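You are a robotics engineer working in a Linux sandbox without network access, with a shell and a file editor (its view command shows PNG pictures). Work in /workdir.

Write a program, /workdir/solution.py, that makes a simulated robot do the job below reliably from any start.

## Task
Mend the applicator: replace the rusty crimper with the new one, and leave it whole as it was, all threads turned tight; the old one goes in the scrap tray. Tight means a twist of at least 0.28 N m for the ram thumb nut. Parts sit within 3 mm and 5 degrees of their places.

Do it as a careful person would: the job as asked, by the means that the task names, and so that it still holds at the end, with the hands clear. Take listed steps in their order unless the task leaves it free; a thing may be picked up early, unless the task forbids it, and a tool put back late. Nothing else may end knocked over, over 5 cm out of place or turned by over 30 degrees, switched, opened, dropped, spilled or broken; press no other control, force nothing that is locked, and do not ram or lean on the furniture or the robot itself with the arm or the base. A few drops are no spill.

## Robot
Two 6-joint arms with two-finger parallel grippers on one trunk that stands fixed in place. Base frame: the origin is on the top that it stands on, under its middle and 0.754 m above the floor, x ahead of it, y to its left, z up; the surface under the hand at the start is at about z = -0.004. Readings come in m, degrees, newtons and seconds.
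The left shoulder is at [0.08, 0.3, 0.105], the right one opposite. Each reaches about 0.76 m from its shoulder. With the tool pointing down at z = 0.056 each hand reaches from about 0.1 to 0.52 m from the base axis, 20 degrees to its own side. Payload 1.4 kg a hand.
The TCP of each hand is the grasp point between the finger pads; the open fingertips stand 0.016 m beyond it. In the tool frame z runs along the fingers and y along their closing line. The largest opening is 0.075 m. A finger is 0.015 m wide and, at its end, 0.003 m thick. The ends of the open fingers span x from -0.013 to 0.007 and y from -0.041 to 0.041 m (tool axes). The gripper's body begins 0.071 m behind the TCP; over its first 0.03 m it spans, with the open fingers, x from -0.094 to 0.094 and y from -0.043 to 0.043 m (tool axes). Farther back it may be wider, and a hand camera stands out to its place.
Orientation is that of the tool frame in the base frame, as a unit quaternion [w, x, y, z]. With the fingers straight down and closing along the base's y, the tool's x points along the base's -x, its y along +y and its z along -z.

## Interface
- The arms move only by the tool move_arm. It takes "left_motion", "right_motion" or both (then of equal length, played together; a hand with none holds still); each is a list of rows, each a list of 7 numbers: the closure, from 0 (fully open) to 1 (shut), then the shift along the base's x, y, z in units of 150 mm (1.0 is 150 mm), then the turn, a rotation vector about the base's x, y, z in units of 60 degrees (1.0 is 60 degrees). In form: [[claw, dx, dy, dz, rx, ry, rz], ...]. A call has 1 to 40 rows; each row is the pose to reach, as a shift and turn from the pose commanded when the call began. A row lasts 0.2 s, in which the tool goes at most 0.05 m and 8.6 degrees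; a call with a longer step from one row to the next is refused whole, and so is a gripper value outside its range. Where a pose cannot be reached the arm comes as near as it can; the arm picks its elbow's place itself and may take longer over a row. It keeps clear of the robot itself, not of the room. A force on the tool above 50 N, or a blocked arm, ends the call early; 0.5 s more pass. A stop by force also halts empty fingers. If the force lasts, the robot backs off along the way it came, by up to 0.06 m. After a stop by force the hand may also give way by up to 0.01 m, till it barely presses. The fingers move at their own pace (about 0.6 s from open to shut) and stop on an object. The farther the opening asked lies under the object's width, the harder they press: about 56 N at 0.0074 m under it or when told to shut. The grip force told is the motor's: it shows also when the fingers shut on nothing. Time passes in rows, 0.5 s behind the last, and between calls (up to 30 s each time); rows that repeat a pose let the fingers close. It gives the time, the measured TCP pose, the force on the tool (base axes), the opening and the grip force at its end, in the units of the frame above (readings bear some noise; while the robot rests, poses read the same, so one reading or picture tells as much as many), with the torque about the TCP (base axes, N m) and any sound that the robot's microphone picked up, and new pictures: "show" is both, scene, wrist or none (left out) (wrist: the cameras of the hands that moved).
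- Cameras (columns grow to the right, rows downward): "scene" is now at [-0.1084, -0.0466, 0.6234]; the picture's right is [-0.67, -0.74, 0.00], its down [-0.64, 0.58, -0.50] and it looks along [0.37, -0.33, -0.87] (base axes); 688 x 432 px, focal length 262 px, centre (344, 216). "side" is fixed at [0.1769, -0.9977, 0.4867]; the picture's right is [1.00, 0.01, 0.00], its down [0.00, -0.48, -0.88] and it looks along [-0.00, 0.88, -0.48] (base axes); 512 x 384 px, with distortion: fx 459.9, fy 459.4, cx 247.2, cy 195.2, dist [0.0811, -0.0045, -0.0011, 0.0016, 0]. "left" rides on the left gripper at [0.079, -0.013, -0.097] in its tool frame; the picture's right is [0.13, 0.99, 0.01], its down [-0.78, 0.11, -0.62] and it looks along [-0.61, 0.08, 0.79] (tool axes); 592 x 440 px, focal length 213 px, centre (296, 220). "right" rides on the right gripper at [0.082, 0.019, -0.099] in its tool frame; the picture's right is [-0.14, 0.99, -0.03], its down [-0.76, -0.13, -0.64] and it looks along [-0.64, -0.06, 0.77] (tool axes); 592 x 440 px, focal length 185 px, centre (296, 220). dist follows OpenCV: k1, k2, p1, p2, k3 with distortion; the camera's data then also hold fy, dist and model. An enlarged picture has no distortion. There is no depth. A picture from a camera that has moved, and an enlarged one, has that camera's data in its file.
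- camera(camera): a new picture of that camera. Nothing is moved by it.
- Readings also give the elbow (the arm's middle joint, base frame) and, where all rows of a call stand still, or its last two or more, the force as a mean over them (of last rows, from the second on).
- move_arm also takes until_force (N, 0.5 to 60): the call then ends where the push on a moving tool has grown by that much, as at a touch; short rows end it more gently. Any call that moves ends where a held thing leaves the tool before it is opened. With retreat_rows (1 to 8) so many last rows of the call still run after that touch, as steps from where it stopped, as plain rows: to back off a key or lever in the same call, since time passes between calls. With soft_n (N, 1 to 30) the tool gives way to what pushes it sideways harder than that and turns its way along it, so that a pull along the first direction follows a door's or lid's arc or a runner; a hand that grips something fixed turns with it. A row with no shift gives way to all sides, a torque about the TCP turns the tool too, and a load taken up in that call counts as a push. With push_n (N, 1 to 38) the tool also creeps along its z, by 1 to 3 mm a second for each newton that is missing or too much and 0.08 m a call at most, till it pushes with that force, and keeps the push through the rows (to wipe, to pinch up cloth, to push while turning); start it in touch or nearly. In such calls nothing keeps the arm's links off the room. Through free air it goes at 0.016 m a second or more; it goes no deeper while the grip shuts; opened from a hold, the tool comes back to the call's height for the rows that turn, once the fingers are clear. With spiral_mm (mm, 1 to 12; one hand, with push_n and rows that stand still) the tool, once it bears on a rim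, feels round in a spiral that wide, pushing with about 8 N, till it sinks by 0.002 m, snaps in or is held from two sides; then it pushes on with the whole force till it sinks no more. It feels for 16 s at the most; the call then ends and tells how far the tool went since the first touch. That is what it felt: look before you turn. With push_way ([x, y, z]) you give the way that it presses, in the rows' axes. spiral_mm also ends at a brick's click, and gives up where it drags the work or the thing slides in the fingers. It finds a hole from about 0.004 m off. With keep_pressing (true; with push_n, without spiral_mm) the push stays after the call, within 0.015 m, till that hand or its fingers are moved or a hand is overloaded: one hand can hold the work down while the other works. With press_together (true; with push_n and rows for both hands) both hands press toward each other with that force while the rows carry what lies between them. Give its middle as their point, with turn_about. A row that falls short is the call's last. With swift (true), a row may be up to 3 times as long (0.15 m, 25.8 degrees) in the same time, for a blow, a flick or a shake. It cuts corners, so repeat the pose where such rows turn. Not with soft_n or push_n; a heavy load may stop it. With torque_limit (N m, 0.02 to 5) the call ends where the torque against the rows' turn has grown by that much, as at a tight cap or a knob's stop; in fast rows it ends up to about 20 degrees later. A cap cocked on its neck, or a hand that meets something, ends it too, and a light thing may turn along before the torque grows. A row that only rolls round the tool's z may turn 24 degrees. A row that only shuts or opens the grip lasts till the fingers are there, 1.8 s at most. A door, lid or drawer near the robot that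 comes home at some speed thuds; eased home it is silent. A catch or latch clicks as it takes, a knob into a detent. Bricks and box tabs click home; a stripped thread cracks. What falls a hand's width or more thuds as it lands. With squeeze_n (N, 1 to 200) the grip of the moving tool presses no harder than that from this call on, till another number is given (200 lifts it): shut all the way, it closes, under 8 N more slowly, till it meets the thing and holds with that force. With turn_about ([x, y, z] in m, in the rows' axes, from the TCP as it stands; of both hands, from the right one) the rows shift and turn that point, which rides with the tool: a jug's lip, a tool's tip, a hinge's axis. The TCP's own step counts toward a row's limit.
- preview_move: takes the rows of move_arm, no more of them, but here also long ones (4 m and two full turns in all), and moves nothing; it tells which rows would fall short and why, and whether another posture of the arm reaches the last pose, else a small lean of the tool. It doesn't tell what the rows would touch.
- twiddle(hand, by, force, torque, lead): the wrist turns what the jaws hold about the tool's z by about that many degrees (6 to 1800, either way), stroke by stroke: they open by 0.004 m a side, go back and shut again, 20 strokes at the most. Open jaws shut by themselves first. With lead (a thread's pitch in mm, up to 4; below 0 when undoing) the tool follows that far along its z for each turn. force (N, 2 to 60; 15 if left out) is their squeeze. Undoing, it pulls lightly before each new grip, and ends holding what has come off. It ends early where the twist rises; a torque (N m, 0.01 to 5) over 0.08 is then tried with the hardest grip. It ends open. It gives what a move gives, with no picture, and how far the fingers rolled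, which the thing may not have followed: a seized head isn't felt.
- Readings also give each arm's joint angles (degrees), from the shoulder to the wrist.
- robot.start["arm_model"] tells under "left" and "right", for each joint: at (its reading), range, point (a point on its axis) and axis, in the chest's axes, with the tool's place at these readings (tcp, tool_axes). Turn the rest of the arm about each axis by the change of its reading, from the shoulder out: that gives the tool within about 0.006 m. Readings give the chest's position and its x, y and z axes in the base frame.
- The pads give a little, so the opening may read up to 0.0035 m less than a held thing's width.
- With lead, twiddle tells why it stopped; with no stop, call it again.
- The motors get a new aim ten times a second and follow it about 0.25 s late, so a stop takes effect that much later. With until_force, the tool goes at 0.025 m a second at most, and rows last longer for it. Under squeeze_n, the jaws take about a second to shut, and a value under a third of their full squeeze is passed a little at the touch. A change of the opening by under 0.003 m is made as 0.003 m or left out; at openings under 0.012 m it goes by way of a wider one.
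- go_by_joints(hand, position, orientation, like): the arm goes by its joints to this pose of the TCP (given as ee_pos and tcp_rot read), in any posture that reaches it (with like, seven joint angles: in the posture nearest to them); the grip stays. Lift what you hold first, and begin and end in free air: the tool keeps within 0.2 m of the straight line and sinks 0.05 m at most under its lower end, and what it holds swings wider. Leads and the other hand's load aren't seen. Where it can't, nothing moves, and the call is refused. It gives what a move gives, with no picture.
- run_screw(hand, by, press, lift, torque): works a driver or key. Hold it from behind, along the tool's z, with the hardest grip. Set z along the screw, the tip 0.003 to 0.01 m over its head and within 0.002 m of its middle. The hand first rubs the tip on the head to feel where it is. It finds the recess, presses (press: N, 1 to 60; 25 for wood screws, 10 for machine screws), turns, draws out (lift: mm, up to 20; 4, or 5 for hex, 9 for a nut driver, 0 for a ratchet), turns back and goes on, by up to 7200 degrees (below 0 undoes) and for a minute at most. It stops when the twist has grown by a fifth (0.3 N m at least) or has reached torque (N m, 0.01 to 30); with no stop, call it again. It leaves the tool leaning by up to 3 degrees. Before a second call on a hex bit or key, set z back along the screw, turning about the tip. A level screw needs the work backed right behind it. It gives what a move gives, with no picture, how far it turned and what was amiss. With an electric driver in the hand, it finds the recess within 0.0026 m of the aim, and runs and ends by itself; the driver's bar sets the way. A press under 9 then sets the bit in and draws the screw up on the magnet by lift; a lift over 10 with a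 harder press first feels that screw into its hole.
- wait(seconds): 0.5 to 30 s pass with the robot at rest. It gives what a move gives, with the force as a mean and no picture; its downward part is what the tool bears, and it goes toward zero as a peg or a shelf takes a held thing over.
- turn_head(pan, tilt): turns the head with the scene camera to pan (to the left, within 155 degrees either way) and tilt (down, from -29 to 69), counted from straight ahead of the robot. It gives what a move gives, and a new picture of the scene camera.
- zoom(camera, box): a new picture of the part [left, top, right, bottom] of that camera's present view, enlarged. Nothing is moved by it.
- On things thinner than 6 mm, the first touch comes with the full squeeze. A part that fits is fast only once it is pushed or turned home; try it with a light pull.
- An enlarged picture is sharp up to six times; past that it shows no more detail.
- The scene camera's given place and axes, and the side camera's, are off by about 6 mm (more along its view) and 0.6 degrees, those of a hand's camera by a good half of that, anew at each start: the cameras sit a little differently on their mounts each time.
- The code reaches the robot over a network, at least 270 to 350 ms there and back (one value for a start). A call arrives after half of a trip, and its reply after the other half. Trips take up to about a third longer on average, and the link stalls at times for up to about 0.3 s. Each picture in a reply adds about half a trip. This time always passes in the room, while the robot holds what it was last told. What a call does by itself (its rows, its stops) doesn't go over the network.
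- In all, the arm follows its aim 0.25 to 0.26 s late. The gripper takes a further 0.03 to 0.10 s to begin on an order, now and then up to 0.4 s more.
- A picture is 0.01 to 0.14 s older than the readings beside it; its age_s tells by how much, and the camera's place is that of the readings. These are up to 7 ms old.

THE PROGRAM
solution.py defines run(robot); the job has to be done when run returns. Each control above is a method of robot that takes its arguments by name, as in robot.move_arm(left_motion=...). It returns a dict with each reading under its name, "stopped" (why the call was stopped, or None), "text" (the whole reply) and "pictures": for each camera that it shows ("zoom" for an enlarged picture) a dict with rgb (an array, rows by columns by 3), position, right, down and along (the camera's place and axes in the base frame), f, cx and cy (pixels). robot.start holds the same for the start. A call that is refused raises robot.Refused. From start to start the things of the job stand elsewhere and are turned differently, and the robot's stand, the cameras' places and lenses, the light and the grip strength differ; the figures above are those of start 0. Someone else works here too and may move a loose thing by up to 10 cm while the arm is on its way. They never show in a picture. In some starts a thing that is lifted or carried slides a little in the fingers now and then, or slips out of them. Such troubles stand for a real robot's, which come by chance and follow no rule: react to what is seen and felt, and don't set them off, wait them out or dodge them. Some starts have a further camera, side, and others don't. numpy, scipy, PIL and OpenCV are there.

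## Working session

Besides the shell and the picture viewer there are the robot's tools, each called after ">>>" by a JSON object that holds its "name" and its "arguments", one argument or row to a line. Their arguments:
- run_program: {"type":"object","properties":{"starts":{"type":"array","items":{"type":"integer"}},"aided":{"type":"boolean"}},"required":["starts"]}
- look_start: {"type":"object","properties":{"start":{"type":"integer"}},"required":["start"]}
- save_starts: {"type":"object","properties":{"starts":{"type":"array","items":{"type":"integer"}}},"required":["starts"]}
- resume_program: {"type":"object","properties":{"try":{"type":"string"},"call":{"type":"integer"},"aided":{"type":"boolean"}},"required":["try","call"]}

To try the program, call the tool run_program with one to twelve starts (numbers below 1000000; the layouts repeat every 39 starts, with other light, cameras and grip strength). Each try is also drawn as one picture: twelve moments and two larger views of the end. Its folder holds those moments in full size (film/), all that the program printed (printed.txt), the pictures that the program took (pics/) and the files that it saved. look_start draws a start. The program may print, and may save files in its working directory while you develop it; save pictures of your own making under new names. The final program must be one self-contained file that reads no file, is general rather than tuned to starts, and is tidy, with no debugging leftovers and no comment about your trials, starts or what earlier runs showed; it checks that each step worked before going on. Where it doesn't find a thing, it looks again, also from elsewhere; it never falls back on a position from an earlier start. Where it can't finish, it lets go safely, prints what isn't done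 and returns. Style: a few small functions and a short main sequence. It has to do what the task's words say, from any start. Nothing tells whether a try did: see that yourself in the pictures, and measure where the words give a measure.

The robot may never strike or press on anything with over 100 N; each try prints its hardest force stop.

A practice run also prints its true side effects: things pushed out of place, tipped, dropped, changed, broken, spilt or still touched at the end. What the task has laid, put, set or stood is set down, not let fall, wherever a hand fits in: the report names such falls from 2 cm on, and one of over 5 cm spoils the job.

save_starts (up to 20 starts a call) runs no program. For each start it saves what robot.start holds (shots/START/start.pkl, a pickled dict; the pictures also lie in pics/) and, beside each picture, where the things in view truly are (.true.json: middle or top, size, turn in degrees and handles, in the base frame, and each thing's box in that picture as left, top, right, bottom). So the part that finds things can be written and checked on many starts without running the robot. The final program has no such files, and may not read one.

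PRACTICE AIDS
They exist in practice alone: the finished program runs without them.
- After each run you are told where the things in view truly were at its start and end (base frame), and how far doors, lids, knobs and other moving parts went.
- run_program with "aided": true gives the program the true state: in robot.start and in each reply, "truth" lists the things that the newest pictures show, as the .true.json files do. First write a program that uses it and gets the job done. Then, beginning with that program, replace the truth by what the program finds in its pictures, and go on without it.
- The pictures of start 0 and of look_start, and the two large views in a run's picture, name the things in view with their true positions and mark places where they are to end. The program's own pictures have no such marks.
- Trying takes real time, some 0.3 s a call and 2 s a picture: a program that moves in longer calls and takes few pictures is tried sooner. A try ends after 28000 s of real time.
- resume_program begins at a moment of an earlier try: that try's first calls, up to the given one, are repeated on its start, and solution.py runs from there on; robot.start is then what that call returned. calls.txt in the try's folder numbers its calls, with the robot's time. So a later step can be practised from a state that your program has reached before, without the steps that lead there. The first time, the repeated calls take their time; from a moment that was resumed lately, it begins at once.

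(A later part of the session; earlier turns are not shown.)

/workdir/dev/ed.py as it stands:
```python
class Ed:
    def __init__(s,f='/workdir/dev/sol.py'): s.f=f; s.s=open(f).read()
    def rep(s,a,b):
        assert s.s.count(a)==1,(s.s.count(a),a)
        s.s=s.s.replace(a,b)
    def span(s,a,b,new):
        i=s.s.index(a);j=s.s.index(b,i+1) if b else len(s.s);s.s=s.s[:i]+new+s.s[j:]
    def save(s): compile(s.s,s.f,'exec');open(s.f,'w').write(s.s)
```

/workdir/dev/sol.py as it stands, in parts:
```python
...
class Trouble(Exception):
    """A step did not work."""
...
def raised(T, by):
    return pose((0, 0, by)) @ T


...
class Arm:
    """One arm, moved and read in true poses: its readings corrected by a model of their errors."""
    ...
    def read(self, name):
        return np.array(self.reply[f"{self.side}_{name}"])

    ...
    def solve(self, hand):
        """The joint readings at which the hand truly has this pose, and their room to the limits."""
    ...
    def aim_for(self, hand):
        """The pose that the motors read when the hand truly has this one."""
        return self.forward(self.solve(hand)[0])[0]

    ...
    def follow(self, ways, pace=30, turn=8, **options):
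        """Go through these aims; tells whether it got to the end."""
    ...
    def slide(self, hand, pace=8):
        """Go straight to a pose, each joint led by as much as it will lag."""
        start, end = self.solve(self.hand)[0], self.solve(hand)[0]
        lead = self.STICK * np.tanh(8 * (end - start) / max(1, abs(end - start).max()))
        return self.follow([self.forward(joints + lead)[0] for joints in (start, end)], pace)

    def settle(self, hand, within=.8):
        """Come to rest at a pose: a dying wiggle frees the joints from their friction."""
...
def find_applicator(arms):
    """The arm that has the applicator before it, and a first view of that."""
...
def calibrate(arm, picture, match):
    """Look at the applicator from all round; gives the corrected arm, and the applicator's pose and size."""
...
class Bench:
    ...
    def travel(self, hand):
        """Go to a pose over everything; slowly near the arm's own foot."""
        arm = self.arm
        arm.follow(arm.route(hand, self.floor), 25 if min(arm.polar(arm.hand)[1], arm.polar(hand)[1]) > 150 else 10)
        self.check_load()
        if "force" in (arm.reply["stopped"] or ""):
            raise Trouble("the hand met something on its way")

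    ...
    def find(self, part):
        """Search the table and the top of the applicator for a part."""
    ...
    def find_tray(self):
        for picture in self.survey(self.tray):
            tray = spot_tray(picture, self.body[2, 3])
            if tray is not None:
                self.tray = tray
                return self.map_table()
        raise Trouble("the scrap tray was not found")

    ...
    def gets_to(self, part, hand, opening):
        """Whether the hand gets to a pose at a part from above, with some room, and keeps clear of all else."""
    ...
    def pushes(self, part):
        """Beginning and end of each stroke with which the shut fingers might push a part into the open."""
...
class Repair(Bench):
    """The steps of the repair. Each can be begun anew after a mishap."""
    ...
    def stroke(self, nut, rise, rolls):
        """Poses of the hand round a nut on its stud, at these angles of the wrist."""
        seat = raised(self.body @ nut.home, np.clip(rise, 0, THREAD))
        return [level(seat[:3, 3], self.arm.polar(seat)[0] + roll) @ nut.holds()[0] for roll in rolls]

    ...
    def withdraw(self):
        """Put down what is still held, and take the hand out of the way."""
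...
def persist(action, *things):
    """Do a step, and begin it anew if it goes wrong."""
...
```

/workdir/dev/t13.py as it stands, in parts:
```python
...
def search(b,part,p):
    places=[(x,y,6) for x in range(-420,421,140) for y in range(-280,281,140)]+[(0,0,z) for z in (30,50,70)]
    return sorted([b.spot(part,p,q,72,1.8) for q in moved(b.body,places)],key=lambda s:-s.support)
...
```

```bash
cd /workdir/dev; cat > e9.py <<'EOF'
from ed import Ed
e = Ed()
e.rep('''        stroke = next((ends for ends in self.pushes(part) if all(self.gets_to(part, hand, 0) for hand in ends)), None)
        part.lost, part.misses = True, part.misses + 1
        if stroke is None:
            raise Trouble(f"the {part.name} is out of reach")
        arm.opening = 0
        self.travel(raised(stroke[0], 25))
        arm.settle(raised(stroke[0], 12), 1.5)
        arm.slide(stroke[0], 3)
        arm.follow([arm.aim_for(stroke[1])], 5, until_force=12)
''', '''        strokes = (ends for ends in self.pushes(part)
                   if self.gets_to(part, ends[0], 0) and self.gets_to(part, raised(ends[1], 15), 0))
        start, end = next(strokes, (None, None))
        part.lost, part.misses = True, part.misses + 1
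        if start is None:
            raise Trouble(f"the {part.name} is out of reach")
        arm.opening = 0
        self.travel(raised(start, 25))
        arm.settle(raised(start, 12), 1.5)
        arm.slide(start, 3)
        arm.follow([arm.aim_for(end)], 5, until_force=12)
''')
e.rep('''def run(robot):
    job = None
    try:
        sides = ["left", "right"][::1 if robot.start["head pan, tilt"][0] > 0 else -1]
        arms = [Arm(robot, side) for side in sides]
        job = Repair(*persist(lambda: calibrate(*find_applicator(arms))))
        job.find(job.new)
        job.find_tray()
        for part in job.nuts + job.plates:
            persist(job.lay_aside, part)
        persist(job.scrap, job.rusty)
        for part in [job.new] + job.plates[::-1] + job.nuts:
            persist(job.mount, part)
        print("The applicator is mended.")
    except (Trouble, robot.Refused) as trouble:
        print(f"The repair is not finished: {trouble}.")
    if job:
        job.withdraw()
''', '''def look_over(arms):
    """Measure the applicator, and find the new crimper and the scrap tray."""
    job = Repair(*calibrate(*find_applicator(arms)))
    job.find(job.new)
    job.find_tray()
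    return job


def run(robot):
    job, steps = None, []
    try:
        sides = ["left", "right"][::1 if robot.start["head pan, tilt"][0] > 0 else -1]
        job = persist(look_over, [Arm(robot, side) for side in sides])
        steps += [(job.lay_aside, part) for part in job.nuts + job.plates]
        steps += [(job.scrap, job.rusty)]
        steps += [(job.mount, part) for part in [job.new] + job.plates[::-1] + job.nuts]
        while steps:
            persist(*steps[0])
            del steps[0]
        print("The applicator is mended.")
    except (Trouble, robot.Refused) as trouble:
        print(f"The applicator is not mended: {trouble}.")
        for action, part in steps:
            print(f"Not done: {action.__name__.replace('_', ' ')} the {part.name}.")
    if job:
        with suppress(Trouble, robot.Refused):
            job.withdraw()
''')
e.save()
EOF
python e9.py
python - <<'EOF'
import ast,re,collections
src=open('/workdir/dev/sol.py').read()
print(max(len(l) for l in src.splitlines()), len(src.splitlines()))
t=ast.parse(src)
names=collections.Counter(re.findall(r'[A-Za-z_]\w*',src))
defs=[n.name for n in ast.walk(t) if isinstance(n,(ast.FunctionDef,ast.ClassDef))]
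print('unused defs',[d for d in defs if names[d]<2])
st=set()
for n in ast.walk(t):
    if isinstance(n,ast.Name) and isinstance(n.ctx,ast.Store): st.add(n.id)
    if isinstance(n,ast.Attribute) and isinstance(n.ctx,ast.Store): st.add(n.attr)
print('once',[s for s in st if names[s]<2])
# unused locals
for f in ast.walk(t):
    if isinstance(f,ast.FunctionDef):
        s={n.id for n in ast.walk(f) if isinstance(n,ast.Name) and isinstance(n.ctx,ast.Store)}|{a.arg for a in f.args.args}
        l={n.id for n in ast.walk(f) if isinstance(n,ast.Name) and isinstance(n.ctx,ast.Load)}
        u=s-l-{'_','self'}
        if u: print(f.name,u)
print([l for l in src.splitlines() if re.search(r'truth|open\(|pickle|imwrite|run \d|start \d',l)])
EOF
cp sol.py ../solution.py; cd ..; python -c "import solution"; cat dev/whole.py | head -80
```

```text
120 1372
unused defs []
once []
candidates {'tally'}
route {'start'}
[]
import sys; sys.path.insert(0,'/workdir/dev')
import wrap
def run(robot): wrap.whole(robot)
```

```bash
cd /workdir/dev; python - <<'EOF'
from ed import Ed
e = Ed()
e.rep('''        start, end = corners = [self.joints, np.clip(self.solve(hand)[0], *(self.limits + [2, -2]).T)]
''','''        end = np.clip(self.solve(hand)[0], *(self.limits + [2, -2]).T)
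        corners = [self.joints, end]
''')
e.save()
EOF
cp sol.py sol_v11.py; cp sol.py ../solution.py; cd ..; python -c "import solution"; df -h /workdir | tail -1
```

```text
/dev/vda        252G   16G   66G  20% /
```

>>> {"name": "run_program", "arguments": {
  "starts": [2000,2001,2002,2003,2004,2005,2006,2007,2008,2009,2010,2011]
}}

```text
start 2000: the program ran to its end; ended at 1312 s after 571 calls; force stops 0; side effects: none; picture: runs/037_start2000/film.png
truly, at the start (base frame, m): crimper middle [0.326, 0.158, 0.014], turned 84.0 degrees; blue spacer middle [0.209, 0.364, 0.037], turned -86.0 degrees; outer punch middle [0.21, 0.35, 0.045], turned -86.0 degrees; clamp plate middle [0.209, 0.364, 0.053], turned -86.0 degrees; ram thumb nut middle [0.207, 0.388, 0.064], turned 84.0 degrees; ram thumb nut middle [0.211, 0.34, 0.065], turned 34.0 degrees; rusty crimper middle [0.21, 0.347, 0.03], turned -86.0 degrees; scrap tray top [0.234, 0.634, 0.001], turned -74.0 degrees; scrap tray middle [0.234, 0.634, 0.01], turned -74.0 degrees; anvils bin middle [0.637, -0.238, 0.057], turned -85.0 degrees; dowels bin middle [0.626, -0.077, 0.057], turned -85.0 degrees; leaflet middle [0.477, 0.382, 0.129], turned -86.0 degrees; crimper rest middle [0.313, 0.158, 0.004], turned -75.0 degrees
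truly, at the end (base frame, m): crimper middle [0.209, 0.348, 0.03], turned -86.0 degrees; blue spacer middle [0.209, 0.363, 0.037], turned -86.0 degrees; outer punch middle [0.21, 0.351, 0.045], turned -86.0 degrees; clamp plate middle [0.209, 0.363, 0.053], turned -86.0 degrees; ram thumb nut middle [0.207, 0.388, 0.064], turned -144.0 degrees; ram thumb nut middle [0.211, 0.34, 0.064], turned -50.0 degrees; rusty crimper middle [0.23, 0.628, 0.005], turned 106.0 degrees; scrap tray top [0.233, 0.634, 0.001], turned -74.0 degrees; scrap tray middle [0.233, 0.634, 0.01], turned -74.0 degrees; anvils bin middle [0.637, -0.238, 0.057], turned -85.0 degrees; dowels bin middle [0.626, -0.077, 0.057], turned -85.0 degrees; leaflet middle [0.477, 0.382, 0.129], turned -86.0 degrees; crimper rest middle [0.308, 0.156, 0.004], turned -78.0 degrees
The applicator is mended.

start 2001: the program ran to its end; ended at 1387 s after 615 calls; force stops 0; side effects: none; picture: runs/037_start2001/film.png
truly, at the start (base frame, m): crimper middle [0.282, -0.513, 0.011], turned 109.0 degrees; blue spacer middle [0.306, -0.293, 0.038], turned -84.0 degrees; outer punch middle [0.307, -0.308, 0.046], turned -84.0 degrees; clamp plate middle [0.306, -0.293, 0.055], turned -84.0 degrees; ram thumb nut middle [0.303, -0.267, 0.068], turned -141.0 degrees; ram thumb nut middle [0.308, -0.319, 0.069], turned 101.0 degrees; rusty crimper middle [0.308, -0.311, 0.03], turned -84.0 degrees; scrap tray top [0.147, -0.031, -0.002], turned -87.0 degrees; leaflet middle [0.545, -0.269, 0.125], turned -79.0 degrees; shims bin middle [0.633, 0.379, 0.053], turned -85.0 degrees; pawls bin middle [0.64, 0.213, 0.053], turned -85.0 degrees; crimper rest middle [0.277, -0.515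, 0.0], turned -71.0 degrees; guides bin middle [0.657, 0.052, 0.053], turned -85.0 degrees; scrap tray middle [0.147, -0.031, 0.007], turned -87.0 degrees; spacers bin middle [0.72, -0.557, 0.053], turned -85.0 degrees; washers bin middle [0.591, 0.683, 0.053], turned -83.0 degrees
truly, at the end (base frame, m): crimper middle [0.308, -0.31, 0.03], turned -84.0 degrees; blue spacer middle [0.306, -0.293, 0.038], turned -83.0 degrees; outer punch middle [0.307, -0.308, 0.046], turned -84.0 degrees; clamp plate middle [0.306, -0.292, 0.055], turned -84.0 degrees; ram thumb nut middle [0.303, -0.267, 0.067], turned 159.0 degrees; ram thumb nut middle [0.308, -0.319, 0.067], turned 175.0 degrees; rusty crimper middle [0.146, -0.033, 0.002], turned 92.0 degrees; scrap tray top [0.147, -0.031, -0.002], turned -87.0 degrees; scrap tray middle [0.147, -0.031, 0.007], turned -87.0 degrees; shims bin middle [0.633, 0.379, 0.053], turned -85.0 degrees; pawls bin middle [0.64, 0.213, 0.053], turned -85.0 degrees; leaflet middle [0.545, -0.269, 0.125], turned -79.0 degrees; guides bin middle [0.657, 0.052, 0.053], turned -85.0 degrees; crimper rest middle [0.277, -0.515, 0.0], turned -71.0 degrees; washers bin middle [0.591, 0.683, 0.053], turned -83.0 degrees
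The applicator is mended.

start 2002: the program ran to its end; ended at 1325 s after 576 calls; force stops 0; side effects: none; picture: runs/037_start2002/film.png
truly, at the start (base frame, m): crimper middle [0.25, 0.126, 0.011], turned -74.0 degrees; blue spacer middle [0.263, 0.305, 0.036], turned -89.0 degrees; outer punch middle [0.263, 0.291, 0.044], turned -89.0 degrees; clamp plate middle [0.263, 0.306, 0.053], turned -89.0 degrees; ram thumb nut middle [0.262, 0.331, 0.064], turned -89.0 degrees; ram thumb nut middle [0.263, 0.28, 0.066], turned -101.0 degrees; rusty crimper middle [0.263, 0.288, 0.028], turned -89.0 degrees; scrap tray top [0.358, 0.52, -0.002], turned -100.0 degrees; leaflet middle [0.531, 0.309, 0.131], turned -89.0 degrees; crimper rest middle [0.247, 0.155, 0.0], turned -65.0 degrees; scrap tray middle [0.358, 0.52, 0.008], turned -100.0 degrees; anvils bin middle [0.656, -0.319, 0.057], turned -88.0 degrees; dowels bin middle [0.654, -0.157, 0.057], turned -89.0 degrees; spacers bin middle [0.652, 0.005, 0.057], turned -90.0 degrees; guides bin middle [0.644, 0.617, 0.057], turned -90.0 degrees
truly, at the end (base frame, m): crimper middle [0.263, 0.289, 0.028], turned -89.0 degrees; blue spacer middle [0.262, 0.305, 0.036], turned -89.0 degrees; outer punch middle [0.263, 0.292, 0.044], turned -89.0 degrees; clamp plate middle [0.263, 0.306, 0.053], turned -89.0 degrees; ram thumb nut middle [0.262, 0.331, 0.064], turned 171.0 degrees; ram thumb nut middle [0.263, 0.28, 0.064], turned -150.0 degrees; rusty crimper middle [0.357, 0.517, 0.002], turned 80.0 degrees; scrap tray top [0.359, 0.52, -0.002], turned -100.0 degrees; scrap tray middle [0.359, 0.52, 0.008], turned -100.0 degrees; anvils bin middle [0.656, -0.319,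 0.057], turned -88.0 degrees; dowels bin middle [0.654, -0.157, 0.057], turned -89.0 degrees; crimper rest middle [0.247, 0.155, 0.0], turned -65.0 degrees; leaflet middle [0.531, 0.309, 0.131], turned -89.0 degrees; spacers bin middle [0.652, 0.005, 0.057], turned -90.0 degrees
The applicator is mended.

start 2003: the program ran to its end; ended at 1744 s after 716 calls; force stops 0; side effects: none; picture: runs/037_start2003/film.png
truly, at the start (base frame, m): crimper middle [0.344, 0.061, 0.012], turned -113.0 degrees; blue spacer middle [0.272, 0.298, 0.037], turned -93.0 degrees; outer punch middle [0.271, 0.284, 0.045], turned -93.0 degrees; clamp plate middle [0.272, 0.298, 0.053], turned -93.0 degrees; ram thumb nut middle [0.274, 0.323, 0.065], turned 97.0 degrees; ram thumb nut middle [0.271, 0.273, 0.064], turned 71.0 degrees; rusty crimper middle [0.271, 0.281, 0.029], turned -93.0 degrees; scrap tray top [0.136, 0.524, -0.001], turned -56.0 degrees; leaflet middle [0.54, 0.282, 0.13], turned -93.0 degrees; anvils bin middle [0.619, -0.354, 0.058], turned -93.0 degrees; crimper rest middle [0.345, 0.064, 0.002], turned -113.0 degrees; dowels bin middle [0.629, -0.192, 0.058], turned -93.0 degrees; scrap tray middle [0.136, 0.524, 0.009], turned -56.0 degrees; spacers bin middle [0.638, -0.03, 0.058], turned -94.0 degrees; guides bin middle [0.675, 0.581, 0.058], turned -94.0 degrees
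truly, at the end (base frame, m): crimper middle [0.271, 0.281, 0.029], turned -93.0 degrees; blue spacer middle [0.272, 0.298, 0.037], turned -93.0 degrees; outer punch middle [0.272, 0.285, 0.045], turned -93.0 degrees; clamp plate middle [0.272, 0.298, 0.053], turned -94.0 degrees; ram thumb nut middle [0.274, 0.323, 0.064], turned -55.0 degrees; ram thumb nut middle [0.271, 0.273, 0.064], turned 130.0 degrees; rusty crimper middle [0.135, 0.52, 0.003], turned 125.0 degrees; scrap tray top [0.139, 0.525, -0.001], turned -55.0 degrees; scrap tray middle [0.139, 0.525, 0.009], turned -55.0 degrees; anvils bin middle [0.619, -0.354, 0.058], turned -93.0 degrees; dowels bin middle [0.629, -0.192, 0.058], turned -93.0 degrees; spacers bin middle [0.638, -0.03, 0.058], turned -94.0 degrees; leaflet middle [0.54, 0.282, 0.13], turned -93.0 degrees; crimper rest middle [0.345, 0.064, 0.002], turned -113.0 degrees
Trying again: the thumb nut is not between the fingers.
Trying again: the rusty crimper is not between the fingers.
The applicator is mended.

start 2004: the program ran to its end; ended at 1274 s after 576 calls; force stops 0; side effects: none; picture: runs/037_start2004/film.png
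truly, at the start (base frame, m): crimper middle [0.236, 0.169, 0.01], turned -69.0 degrees; blue spacer middle [0.247, 0.335, 0.037], turned -91.0 degrees; outer punch middle [0.247, 0.321, 0.045], turned -91.0 degrees; clamp plate middle [0.247, 0.335, 0.054], turned -91.0 degrees; ram thumb nut middle [0.248, 0.361, 0.068], turned -159.0 degrees; ram thumb nut middle [0.247, 0.309, 0.067], turned -61.0 degrees; rusty crimper middle [0.247, 0.317, 0.029], turned -91.0 degrees; scrap tray top [0.229, 0.623, -0.003], turned -114.0 degrees; leaflet middle [0.516, 0.333, 0.132], turned -91.0 degrees; anvils bin middle [0.625, -0.299, 0.055], turned -90.0 degrees; crimper rest middle [0.228, 0.149, 0.0], turned -91.0 degrees; dowels bin middle [0.627, -0.137, 0.055], turned -90.0 degrees; spacers bin middle [0.629, 0.025, 0.055], turned -91.0 degrees; scrap tray middle [0.229, 0.623, 0.007], turned -114.0 degrees; guides bin middle [0.636, 0.637, 0.055], turned -91.0 degrees
truly, at the end (base frame, m): crimper middle [0.247, 0.318, 0.029], turned -91.0 degrees; blue spacer middle [0.248, 0.335, 0.037], turned -91.0 degrees; outer punch middle [0.248, 0.321, 0.045], turned -91.0 degrees; clamp plate middle [0.247, 0.336, 0.054], turned -90.0 degrees; ram thumb nut middle [0.248, 0.361, 0.066], turned -121.0 degrees; ram thumb nut middle [0.247, 0.309, 0.066], turned -159.0 degrees; rusty crimper middle [0.227, 0.616, 0.001], turned 66.0 degrees; scrap tray top [0.229, 0.623, -0.003], turned -114.0 degrees; scrap tray middle [0.229, 0.623, 0.007], turned -114.0 degrees; anvils bin middle [0.625, -0.299, 0.055], turned -90.0 degrees; dowels bin middle [0.627, -0.137, 0.055], turned -90.0 degrees; crimper rest middle [0.228, 0.149, 0.0], turned -91.0 degrees; leaflet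 middle [0.516, 0.333, 0.132], turned -91.0 degrees; spacers bin middle [0.629, 0.025, 0.055], turned -91.0 degrees
Trying again: the outer punch is not between the fingers.
The applicator is mended.

start 2005: the program ran to its end; ended at 1439 s after 614 calls; force stops 0; side effects: none; picture: runs/037_start2005/film.png
truly, at the start (base frame, m): crimper middle [0.232, 0.108, 0.012], turned -77.0 degrees; blue spacer middle [0.255, 0.322, 0.036], turned -91.0 degrees; outer punch middle [0.255, 0.308, 0.043], turned -91.0 degrees; clamp plate middle [0.255, 0.322, 0.051], turned -92.0 degrees; ram thumb nut middle [0.256, 0.346, 0.063], turned 14.0 degrees; ram thumb nut middle [0.255, 0.297, 0.064], turned 132.0 degrees; rusty crimper middle [0.255, 0.305, 0.028], turned -91.0 degrees; scrap tray top [0.176, 0.505, -0.001], turned -95.0 degrees; leaflet middle [0.524, 0.314, 0.133], turned -91.0 degrees; anvils bin middle [0.625, -0.318, 0.054], turned -91.0 degrees; crimper rest middle [0.22, 0.106, 0.001], turned -101.0 degrees; dowels bin middle [0.629, -0.156, 0.054], turned -91.0 degrees; scrap tray middle [0.176, 0.505, 0.009], turned -95.0 degrees; spacers bin middle [0.633, 0.006, 0.054], turned -92.0 degrees; guides bin middle [0.648, 0.618, 0.054], turned -92.0 degrees
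truly, at the end (base frame, m): crimper middle [0.255, 0.306, 0.028], turned -91.0 degrees; blue spacer middle [0.255, 0.321, 0.036], turned -92.0 degrees; outer punch middle [0.254, 0.308, 0.043], turned -91.0 degrees; clamp plate middle [0.255, 0.322, 0.051], turned -91.0 degrees; ram thumb nut middle [0.256, 0.346, 0.062], turned -17.0 degrees; ram thumb nut middle [0.255, 0.297, 0.062], turned -37.0 degrees; rusty crimper middle [0.175, 0.501, 0.003], turned 84.0 degrees; scrap tray top [0.176, 0.505, -0.001], turned -95.0 degrees; scrap tray middle [0.176, 0.505, 0.009], turned -95.0 degrees; anvils bin middle [0.625, -0.318, 0.054], turned -91.0 degrees; dowels bin middle [0.629, -0.156, 0.054], turned -91.0 degrees; leaflet middle [0.524, 0.314, 0.133], turned -91.0 degrees; crimper rest middle [0.219, 0.106, 0.001], turned -101.0 degrees; spacers bin middle [0.633, 0.006, 0.054], turned -92.0 degrees
The applicator is mended.

start 2006: the program ran to its end; ended at 1360 s after 627 calls; force stops 0; side effects: none; picture: runs/037_start2006/film.png
truly, at the start (base frame, m): crimper middle [0.153, 0.237, 0.015], turned -113.0 degrees; blue spacer middle [0.25, 0.332, 0.041], turned -92.0 degrees; outer punch middle [0.25, 0.317, 0.05], turned -92.0 degrees; clamp plate middle [0.25, 0.332, 0.058], turned -92.0 degrees; ram thumb nut middle [0.251, 0.358, 0.072], turned -147.0 degrees; ram thumb nut middle [0.249, 0.306, 0.071], turned 1.0 degrees; rusty crimper middle [0.249, 0.314, 0.033], turned -92.0 degrees; scrap tray top [0.34, 0.529, 0.001], turned -75.0 degrees; leaflet middle [0.526, 0.327, 0.122], turned -86.0 degrees; anvils bin middle [0.612, -0.311, 0.062], turned -91.0 degrees; scrap tray middle [0.34, 0.529, 0.01],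 turned -75.0 degrees; crimper rest middle [0.164, 0.232, 0.004], turned -80.0 degrees; dowels bin middle [0.618, -0.149, 0.062], turned -92.0 degrees; spacers bin middle [0.624, 0.013, 0.062], turned -93.0 degrees; guides bin middle [0.646, 0.624, 0.062], turned -93.0 degrees
truly, at the end (base frame, m): crimper middle [0.249, 0.315, 0.033], turned -92.0 degrees; blue spacer middle [0.25, 0.332, 0.041], turned -93.0 degrees; outer punch middle [0.25, 0.317, 0.05], turned -92.0 degrees; clamp plate middle [0.25, 0.332, 0.058], turned -92.0 degrees; ram thumb nut middle [0.251, 0.358, 0.07], turned -33.0 degrees; ram thumb nut middle [0.249, 0.306, 0.07], turned -173.0 degrees; rusty crimper middle [0.333, 0.526, 0.005], turned 105.0 degrees; scrap tray top [0.34, 0.529, 0.001], turned -75.0 degrees; scrap tray middle [0.34, 0.529, 0.01], turned -75.0 degrees; anvils bin middle [0.612, -0.311, 0.062], turned -91.0 degrees; dowels bin middle [0.618, -0.149, 0.062], turned -92.0 degrees; crimper rest middle [0.168, 0.229, 0.004], turned -80.0 degrees; leaflet middle [0.526, 0.327, 0.122], turned -86.0 degrees; spacers bin middle [0.624, 0.013, 0.062], turned -93.0 degrees
Trying again: something is in the way of the new crimper.
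Trying again: the new crimper did not go onto the studs.
The applicator is mended.

start 2007: the program ran to its end; ended at 1246 s after 559 calls; force stops 0; side effects: none; picture: runs/037_start2007/film.png
truly, at the start (base frame, m): crimper middle [0.348, 0.013, 0.012], turned -101.0 degrees; blue spacer middle [0.248, 0.252, 0.037], turned -93.0 degrees; outer punch middle [0.247, 0.238, 0.045], turned -93.0 degrees; clamp plate middle [0.248, 0.252, 0.053], turned -93.0 degrees; ram thumb nut middle [0.25, 0.277, 0.065], turned 127.0 degrees; ram thumb nut middle [0.247, 0.227, 0.065], turned -67.0 degrees; rusty crimper middle [0.247, 0.235, 0.029], turned -93.0 degrees; scrap tray top [0.183, 0.471, -0.001], turned -124.0 degrees; leaflet middle [0.515, 0.226, 0.124], turned -93.0 degrees; dowels bin middle [0.608, -0.236, 0.058], turned -93.0 degrees; anvils bin middle [0.6, -0.398, 0.058], turned -92.0 degrees; scrap tray middle [0.183, 0.471, 0.009], turned -124.0 degrees; crimper rest middle [0.349, 0.017, 0.001], turned -101.0 degrees; spacers bin middle [0.617, -0.074, 0.058], turned -94.0 degrees; guides bin middle [0.649, 0.537, 0.058], turned -94.0 degrees
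truly, at the end (base frame, m): crimper middle [0.247, 0.235, 0.029], turned -93.0 degrees; blue spacer middle [0.248, 0.252, 0.037], turned -93.0 degrees; outer punch middle [0.248, 0.238, 0.045], turned -93.0 degrees; clamp plate middle [0.248, 0.252, 0.053], turned -93.0 degrees; ram thumb nut middle [0.25, 0.277, 0.064], turned -151.0 degrees; ram thumb nut middle [0.247, 0.227, 0.064], turned 151.0 degrees; rusty crimper middle [0.181, 0.467, 0.003], turned 56.0 degrees; scrap tray top [0.183, 0.471, -0.001], turned -124.0 degrees; scrap tray middle [0.183, 0.471, 0.009], turned -124.0 degrees; dowels bin middle [0.608, -0.236, 0.058], turned -93.0 degrees; anvils bin middle [0.6, -0.398, 0.058], turned -92.0 degrees; leaflet middle [0.515, 0.226, 0.124], turned -93.0 degrees; spacers bin middle [0.617, -0.074, 0.058], turned -94.0 degrees; crimper rest middle [0.349, 0.017, 0.002], turned -101.0 degrees; guides bin middle [0.649, 0.537, 0.058], turned -94.0 degrees
The applicator is mended.

start 2008: the program ran to its end; ended at 1482 s after 603 calls; force stops 0; side effects: none; picture: runs/037_start2008/film.png
truly, at the start (base frame, m): crimper middle [0.37, 0.205, 0.008], turned -99.0 degrees; blue spacer middle [0.251, 0.311, 0.031], turned -92.0 degrees; outer punch middle [0.25, 0.297, 0.038], turned -92.0 degrees; clamp plate middle [0.251, 0.311, 0.046], turned -92.0 degrees; ram thumb nut middle [0.251, 0.335, 0.057], turned -92.0 degrees; ram thumb nut middle [0.25, 0.287, 0.059], turned 107.0 degrees; rusty crimper middle [0.25, 0.294, 0.023], turned -92.0 degrees; scrap tray top [0.256, 0.571, -0.005], turned -57.0 degrees; leaflet middle [0.517, 0.301, 0.125], turned -91.0 degrees; crimper rest middle [0.371, 0.209, -0.002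], turned -99.0 degrees; anvils bin middle [0.619, -0.33, 0.053], turned -91.0 degrees; dowels bin middle [0.623, -0.168, 0.053], turned -91.0 degrees; scrap tray middle [0.256, 0.571, 0.005], turned -57.0 degrees; spacers bin middle [0.628, -0.006, 0.053], turned -92.0 degrees; guides bin middle [0.644, 0.606, 0.053], turned -92.0 degrees
truly, at the end (base frame, m): crimper middle [0.25, 0.295, 0.023], turned -91.0 degrees; blue spacer middle [0.25, 0.311, 0.031], turned -91.0 degrees; outer punch middle [0.25, 0.298, 0.038], turned -91.0 degrees; clamp plate middle [0.251, 0.31, 0.046], turned -92.0 degrees; ram thumb nut middle [0.251, 0.335, 0.057], turned -159.0 degrees; ram thumb nut middle [0.25, 0.287, 0.057], turned -47.0 degrees; rusty crimper middle [0.254, 0.568, -0.002], turned 123.0 degrees; scrap tray top [0.256, 0.571, -0.005], turned -57.0 degrees; scrap tray middle [0.256, 0.571, 0.005], turned -57.0 degrees; anvils bin middle [0.619, -0.33, 0.053], turned -91.0 degrees; dowels bin middle [0.623, -0.168, 0.053], turned -91.0 degrees; crimper rest middle [0.371, 0.209, -0.002], turned -99.0 degrees; leaflet middle [0.517, 0.301, 0.125], turned -91.0 degrees; spacers bin middle [0.628, -0.006, 0.053], turned -92.0 degrees
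The applicator is mended.

start 2009: the program ran to its end; ended at 1607 s after 647 calls; force stops 0; side effects: none; picture: runs/037_start2009/film.png
truly, at the start (base frame, m): crimper middle [0.246, 0.081, 0.01], turned 125.0 degrees; blue spacer middle [0.268, 0.257, 0.035], turned -88.0 degrees; outer punch middle [0.268, 0.244, 0.043], turned -88.0 degrees; clamp plate middle [0.268, 0.257, 0.051], turned -88.0 degrees; ram thumb nut middle [0.267, 0.282, 0.062], turned -88.0 degrees; ram thumb nut middle [0.269, 0.233, 0.062], turned -88.0 degrees; rusty crimper middle [0.268, 0.241, 0.027], turned -88.0 degrees; scrap tray top [0.208, 0.516, -0.003], turned -100.0 degrees; leaflet middle [0.502, 0.269, 0.126], turned -91.0 degrees; crimper rest middle [0.236, 0.076, 0.0], turned -48.0 degrees; anvils bin middle [0.679, -0.356, 0.051], turned -87.0 degrees; dowels bin middle [0.672, -0.194, 0.051], turned -87.0 degrees; scrap tray middle [0.208, 0.516, 0.007], turned -100.0 degrees; guides bin middle [0.64, 0.579, 0.051], turned -88.0 degrees; spacers bin middle [0.665, -0.032, 0.051], turned -88.0 degrees
truly, at the end (base frame, m): crimper middle [0.268, 0.241, 0.027], turned -87.0 degrees; blue spacer middle [0.267, 0.258, 0.035], turned -87.0 degrees; outer punch middle [0.268, 0.244, 0.043], turned -88.0 degrees; clamp plate middle [0.268, 0.257, 0.051], turned -87.0 degrees; ram thumb nut middle [0.267, 0.282, 0.062], turned 177.0 degrees; ram thumb nut middle [0.269, 0.233, 0.062], turned 175.0 degrees; rusty crimper middle [0.212, 0.514, 0.001], turned 79.0 degrees; scrap tray top [0.208, 0.516, -0.003], turned -100.0 degrees; scrap tray middle [0.208, 0.516, 0.007], turned -100.0 degrees; anvils bin middle [0.679, -0.356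, 0.051], turned -87.0 degrees; leaflet middle [0.502, 0.269, 0.126], turned -91.0 degrees; dowels bin middle [0.672, -0.194, 0.051], turned -87.0 degrees; crimper rest middle [0.236, 0.076, 0.0], turned -48.0 degrees; spacers bin middle [0.665, -0.032, 0.051], turned -88.0 degrees
The applicator is mended.

start 2010: the program ran to its end; ended at 1463 s after 583 calls; force stops 0; side effects: none; picture: runs/037_start2010/film.png
truly, at the start (base frame, m): crimper middle [0.211, 0.105, 0.016], turned -116.0 degrees; blue spacer middle [0.236, 0.302, 0.043], turned -94.0 degrees; outer punch middle [0.235, 0.287, 0.051], turned -94.0 degrees; clamp plate middle [0.236, 0.302, 0.059], turned -94.0 degrees; ram thumb nut middle [0.238, 0.328, 0.073], turned -141.0 degrees; ram thumb nut middle [0.234, 0.276, 0.072], turned -94.0 degrees; rusty crimper middle [0.235, 0.284, 0.034], turned -94.0 degrees; scrap tray top [0.145, 0.492, 0.002], turned -136.0 degrees; leaflet middle [0.504, 0.282, 0.13], turned -94.0 degrees; anvils bin middle [0.571, -0.355, 0.063], turned -94.0 degrees; dowels bin middle [0.584, -0.194, 0.063], turned -94.0 degrees; crimper rest middle [0.213, 0.109, 0.005], turned -116.0 degrees; scrap tray middle [0.145, 0.492, 0.012], turned -136.0 degrees; spacers bin middle [0.596, -0.032, 0.063], turned -95.0 degrees; guides bin middle [0.644, 0.578, 0.063], turned -95.0 degrees
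truly, at the end (base frame, m): crimper middle [0.234, 0.284, 0.034], turned -94.0 degrees; blue spacer middle [0.237, 0.302, 0.043], turned -94.0 degrees; outer punch middle [0.235, 0.287, 0.051], turned -94.0 degrees; clamp plate middle [0.236, 0.302, 0.059], turned -94.0 degrees; ram thumb nut middle [0.238, 0.328, 0.072], turned -99.0 degrees; ram thumb nut middle [0.234, 0.276, 0.072], turned 175.0 degrees; rusty crimper middle [0.145, 0.486, 0.006], turned 44.0 degrees; scrap tray top [0.145, 0.492, 0.002], turned -136.0 degrees; scrap tray middle [0.145, 0.492, 0.012], turned -136.0 degrees; anvils bin middle [0.571, -0.355, 0.063], turned -94.0 degrees; dowels bin middle [0.584, -0.194, 0.063], turned -94.0 degrees; spacers bin middle [0.596, -0.032, 0.063], turned -95.0 degrees; leaflet middle [0.504, 0.282, 0.13], turned -94.0 degrees; crimper rest middle [0.213, 0.109, 0.005], turned -116.0 degrees
The applicator is mended.

start 2011: the program ran to its end; ended at 1376 s after 576 calls; force stops 0; side effects: none; picture: runs/037_start2011/film.png
truly, at the start (base frame, m): crimper middle [0.368, -0.47, 0.014], turned -78.0 degrees; blue spacer middle [0.279, -0.322, 0.041], turned -84.0 degrees; outer punch middle [0.281, -0.336, 0.049], turned -84.0 degrees; clamp plate middle [0.279, -0.322, 0.057], turned -84.0 degrees; ram thumb nut middle [0.277, -0.296, 0.069], turned -94.0 degrees; ram thumb nut middle [0.282, -0.347, 0.068], turned -84.0 degrees; rusty crimper middle [0.281, -0.339, 0.033], turned -84.0 degrees; scrap tray top [0.173, -0.097, 0.002], turned -94.0 degrees; leaflet middle [0.547, -0.294, 0.137], turned -84.0 degrees; crimper rest middle [0.367, -0.475, 0.004], turned -95.0 degrees; shims bin middle [0.591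, 0.343, 0.063], turned -85.0 degrees; pawls bin middle [0.615, 0.183, 0.063], turned -85.0 degrees; scrap tray middle [0.173, -0.097, 0.012], turned -94.0 degrees; guides bin middle [0.632, 0.022, 0.063], turned -85.0 degrees; washers bin middle [0.568, 0.652, 0.063], turned -83.0 degrees; spacers bin middle [0.693, -0.587, 0.063], turned -85.0 degrees
truly, at the end (base frame, m): crimper middle [0.281, -0.338, 0.033], turned -84.0 degrees; blue spacer middle [0.279, -0.321, 0.041], turned -85.0 degrees; outer punch middle [0.281, -0.335, 0.049], turned -84.0 degrees; clamp plate middle [0.28, -0.322, 0.057], turned -85.0 degrees; ram thumb nut middle [0.277, -0.296, 0.068], turned 9.0 degrees; ram thumb nut middle [0.282, -0.347, 0.068], turned -109.0 degrees; rusty crimper middle [0.172, -0.101, 0.006], turned 85.0 degrees; scrap tray top [0.173, -0.098, 0.002], turned -94.0 degrees; scrap tray middle [0.173, -0.098, 0.012], turned -94.0 degrees; shims bin middle [0.591, 0.343, 0.063], turned -85.0 degrees; pawls bin middle [0.615, 0.183, 0.063], turned -85.0 degrees; leaflet middle [0.547, -0.294, 0.137], turned -84.0 degrees; crimper rest middle [0.366, -0.475, 0.004], turned -95.0 degrees; guides bin middle [0.632, 0.022, 0.063], turned -85.0 degrees; washers bin middle [0.568, 0.652, 0.063], turned -83.0 degrees
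Trying again: the new crimper is not between the fingers.
The applicator is mended.
```

```bash
cd /workdir; ls runs/037_start2006 runs/037_start2006/film; head -c 1500 runs/037_start2006/calls.txt; cat dev/mv.py
```

```text
runs/037_start2006:
calls.txt
film
film.png
pics
printed.txt
solution.py

runs/037_start2006/film:
00_0s.png
01_44s.png
02_110s.png
03_159s.png
04_227s.png
05_319s.png
06_494s.png
07_688s.png
08_852s.png
09_997s.png
10_1227s.png
11_1360s.png
1 0.2 s camera
2 0.8 s camera
3 3.8 s move_arm
4 4.2 s camera
5 8.5 s move_arm
6 10.2 s move_arm
7 10.5 s zoom
8 12.4 s move_arm
9 12.8 s zoom
10 13.4 s zoom
11 17.7 s move_arm
12 18.1 s zoom
13 22.0 s move_arm
14 22.3 s zoom
15 25.1 s move_arm
16 25.5 s zoom
17 29.8 s move_arm
18 30.1 s zoom
19 33.6 s move_arm
20 34.0 s zoom
21 39.0 s move_arm
22 39.4 s zoom
23 43.8 s move_arm
24 44.1 s zoom
25 47.4 s move_arm
26 47.8 s zoom
27 54.3 s move_arm
28 54.7 s camera
29 55.5 s zoom
30 65.2 s zoom
31 70.7 s move_arm
32 71.1 s camera
33 71.9 s zoom
34 80.4 s move_arm
35 80.8 s camera
36 81.5 s zoom
37 82.1 s camera
38 85.8 s move_arm
39 86.2 s camera
40 87.1 s preview_move
41 87.5 s preview_move
42 94.0 s move_arm
43 97.7 s move_arm
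44 101.6 s move_arm
45 103.1 s move_arm
46 109.8 s move_arm
47 111.3 s move_arm
48 114.4 s move_arm
49 118.1 s move_arm
50 119.5 s move_arm
51 126.3 s move_arm
52 127.8 s move_arm
53 130.7 s move_arm
54 134.4 s move_arm
55 135.8 s move_arm
56 142.6 s move_arm
57 144.1 s move_arm
58 147.0 s move_arm
59 150.7 s move_arm
60 152.2 s move_arm
61 158.9 s move_arm
62 160.4 s move_arm
63 163.4 s move_arm
64 167.1 s move_arm
65 168.6 s move_arm
66 175.3 s move_arm
67 176.8 s move_arm
68 178.5 s move_arm
69 180.0 s move_arm
70 182.9 s move_arm
71 186.6 s move_arm
72 188.0 s move_arm
73 194.8 s move_arm
74 196.2 s move_arm
75 197.9 s move_arm
76 199.4 s move_arm
77 202.4 s move_arm
78 206.1 s move_arm
79 207.5 s move_arm
80 214.3 s move_arm
81 215.8 s move_arm
82 21"""mv.py RUN a b : hand (applicator frame) after each move"""
from off import *
d=sorted(glob.glob(f'/workdir/runs/{sys.argv[1]}*'),key=len)[0];L=load(d)
a,m=pickle.load(open(sorted(glob.glob(d+'/job*.pkl'))[0],'rb'));arm=Arm.__new__(Arm);arm.__dict__.update(a)
for n,name,kw,r in L[int(sys.argv[2]):int(sys.argv[3])+1]:
    if name=='move_arm':
        arm.reply=r;h=inv(m['body'])@arm.hand
        print(n,len(kw[arm.side+'_motion']),h[:3,3].round(1),'yaw %.0f tilt %.1f'%(heading(h),tilt(h)),arm.joints.round(0),arm.read('force'),'gap %.1f'%arm.gap,' '.join(l[:150] for l in r['text'].split('\n') if 'reach' in l or 'stopped' in l))
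    elif name=='preview_move': print(n,'  ',r['text'][:130])
```

View /workdir/runs/037_start2006/film.png

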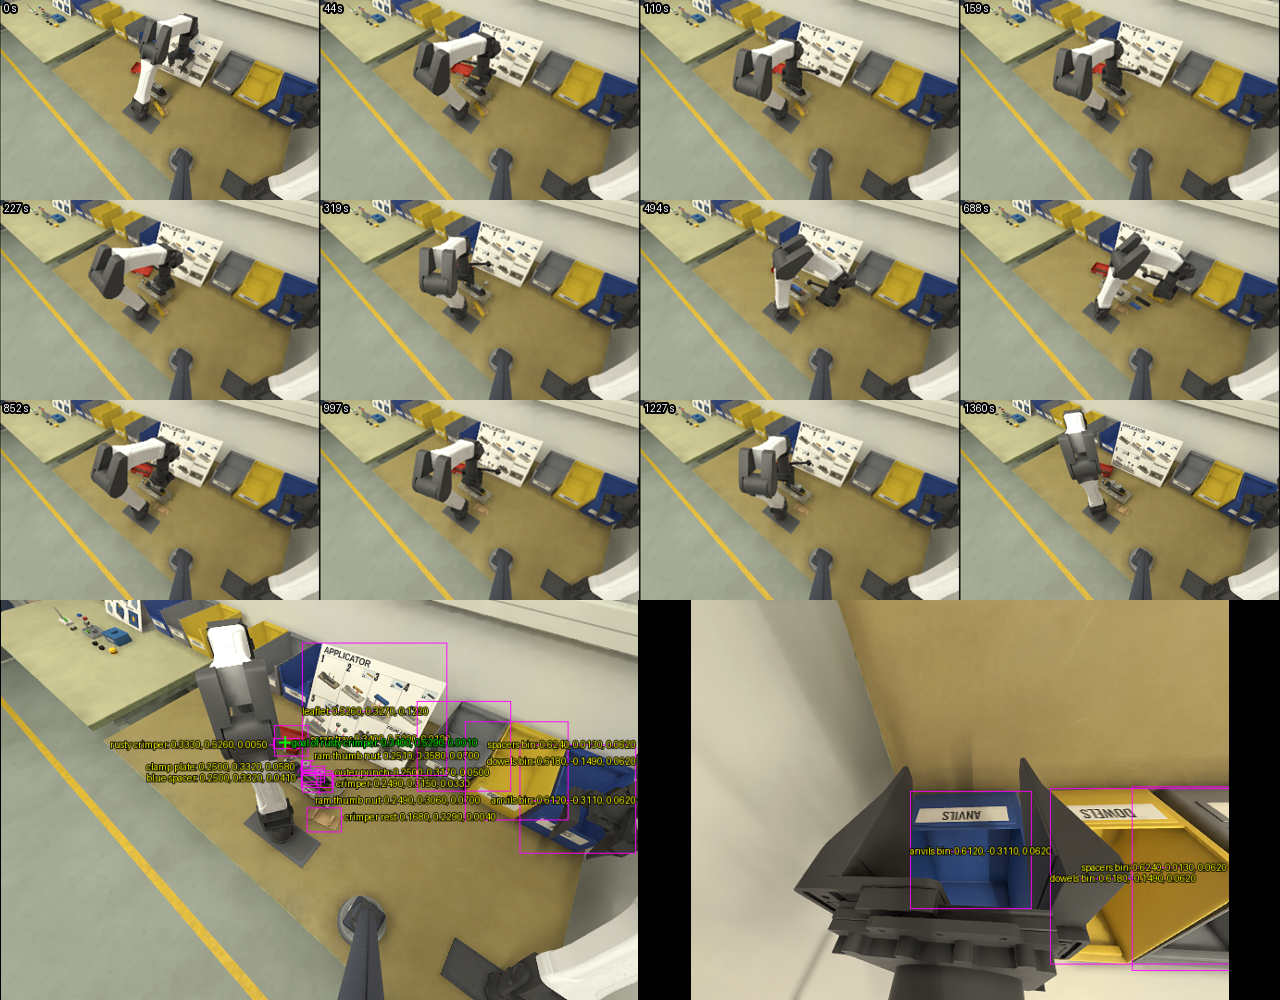

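```bash
cd /workdir; awk '$2>600 && $2<860' runs/037_start2006/calls.txt | awk '{printf "%s:%s:%s ", $1,int($2),substr($4,1,4)}' | fold -w 200; echo; ls runs/037_start2006/pics | grep png | tr '\n' ' ' | fold -w 200; cat dev/mont.py
```

```text
239:600:prev 240:600:prev 241:601:prev 242:601:prev 243:601:prev 244:602:prev 245:602:prev 246:603:prev 247:603:prev 248:603:prev 249:604:prev 250:604:prev 251:605:prev 252:605:prev 253:605:prev 254:6
06:prev 255:606:prev 256:607:prev 257:607:prev 258:607:prev 259:608:prev 260:608:prev 261:609:prev 262:609:prev 263:609:prev 264:610:prev 265:610:prev 266:611:prev 267:611:prev 268:611:prev 269:612:pr
ev 270:612:prev 271:613:prev 272:613:prev 273:613:prev 274:614:prev 275:614:prev 276:615:prev 277:618:move 278:618:came 279:619:prev 280:620:prev 281:627:move 282:627:zoom 283:630:move 284:633:move 28
5:637:move 286:639:move 287:641:move 288:650:move 289:651:move 290:654:move 291:659:move 292:659:zoom 293:660:prev 294:660:prev 295:665:move 296:666:came 297:666:prev 298:667:prev 299:671:move 300:673
:move 301:675:move 302:677:move 303:678:zoom 304:679:prev 305:679:prev 306:680:prev 307:687:move 308:688:zoom 309:690:move 310:694:move 311:696:move 312:698:move 313:703:move 314:703:zoom 315:704:zoom
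 316:708:move 317:711:move 318:714:move 319:717:move 320:719:move 321:721:move 322:722:zoom 323:722:zoom 324:723:prev 325:723:prev 326:724:prev 327:727:move 328:727:zoom 329:730:move 330:733:move 331:
737:move 332:739:move 333:741:move 334:744:move 335:744:zoom 336:745:zoom 337:749:move 338:753:move 339:756:move 340:759:move 341:762:move 342:764:move 343:766:move 344:766:zoom 345:767:zoom 346:767:p
rev 347:768:prev 348:768:prev 349:772:move 350:772:zoom 351:775:move 352:778:move 353:782:move 354:784:move 355:786:move 356:790:move 357:790:zoom 358:791:zoom 359:794:move 360:798:move 361:801:move 3
62:803:move 363:805:move 364:807:move 365:808:zoom 366:808:zoom 367:809:prev 368:809:prev 369:810:prev 370:813:move 371:813:zoom 372:816:move 373:819:move 374:823:move 375:827:move 376:829:move 377:83
1:move 378:834:move 379:835:zoom 380:835:zoom 381:839:move 382:843:move 383:845:move 384:847:move 385:849:move 386:851:move 387:851:zoom 388:852:zoom 389:853:prev 390:856:move 391:857:zoom 392:859:mov
e 
000_left.png 000_right.png 000_scene.png 000_side.png 001_left.png 002_right.png 004_left.png 008_zoom.png 010_zoom.png 011_zoom.png 014_zoom.png 016_zoom.png 019_zoom.png 021_zoom.png 024_zoom.png 02
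7_zoom.png 029_zoom.png 032_zoom.png 035_left.png 036_zoom.png 037_zoom.png 041_left.png 042_zoom.png 045_left.png 046_zoom.png 047_left.png 050_left.png 130_zoom.png 133_left.png 189_zoom.png 194_lef
t.png 209_zoom.png 215_left.png 230_zoom.png 235_left.png 250_zoom.png 253_left.png 254_zoom.png 255_left.png 268_left.png 274_zoom.png 277_left.png 278_zoom.png 279_left.png 322_left.png 326_zoom.png
 337_zoom.png 341_left.png 348_zoom.png 354_zoom.png 360_zoom.png 361_zoom.png 368_zoom.png 369_zoom.png 375_zoom.png 382_zoom.png 383_zoom.png 392_zoom.png 393_zoom.png 398_zoom.png 405_zoom.png 406_
zoom.png 414_zoom.png 415_zoom.png 420_zoom.png 428_zoom.png 429_zoom.png 437_zoom.png 438_zoom.png 441_zoom.png 449_zoom.png 450_zoom.png 558_zoom.png 560_zoom.png 563_zoom.png 571_zoom.png 572_zoom.
png 683_zoom.png 684_zoom.png import sys
from PIL import Image
def mont(files,out,cols=2,scale=1.0):
    ims=[Image.open(f).convert('RGB') if isinstance(f,str) else Image.fromarray(f) for f in files]
    ims=[i.resize((int(i.width*scale),int(i.height*scale)),Image.LANCZOS) if scale!=1 else i for i in ims]
    w=max(i.width for i in ims);h=max(i.height for i in ims)
    W=Image.new('RGB',(w*cols,h*((len(ims)+cols-1)//cols)))
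    for k,i in enumerate(ims): W.paste(i,(k%cols*w,k//cols*h))
    W.save(out)
if __name__=='__main__':
    mont(sys.argv[3:],'/workdir/dev/m.png',int(sys.argv[1]),float(sys.argv[2]))
```

```bash
cd /workdir/runs/037_start2006/pics; python /workdir/dev/mont.py 3 0.8 326_zoom.png 337_zoom.png 341_left.png 348_zoom.png 360_zoom.png 684_zoom.png
```

```text
(no output)
```

View /workdir/dev/m.png

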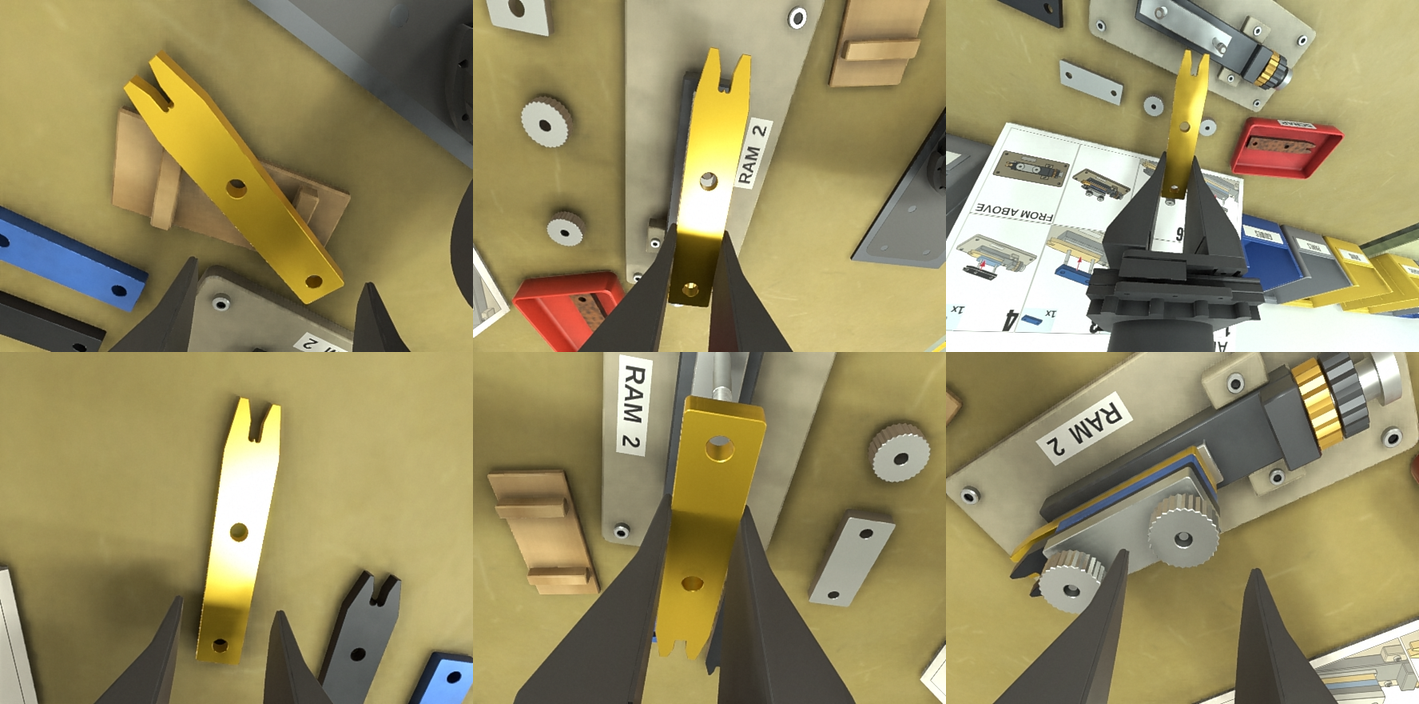

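```bash
cd /workdir; cat > solution.py <<'EOF'
def run(robot):
    print(robot.start["stopped"])
    print(robot.start["text"][:1500])
EOF
```

```text
(no output)
```

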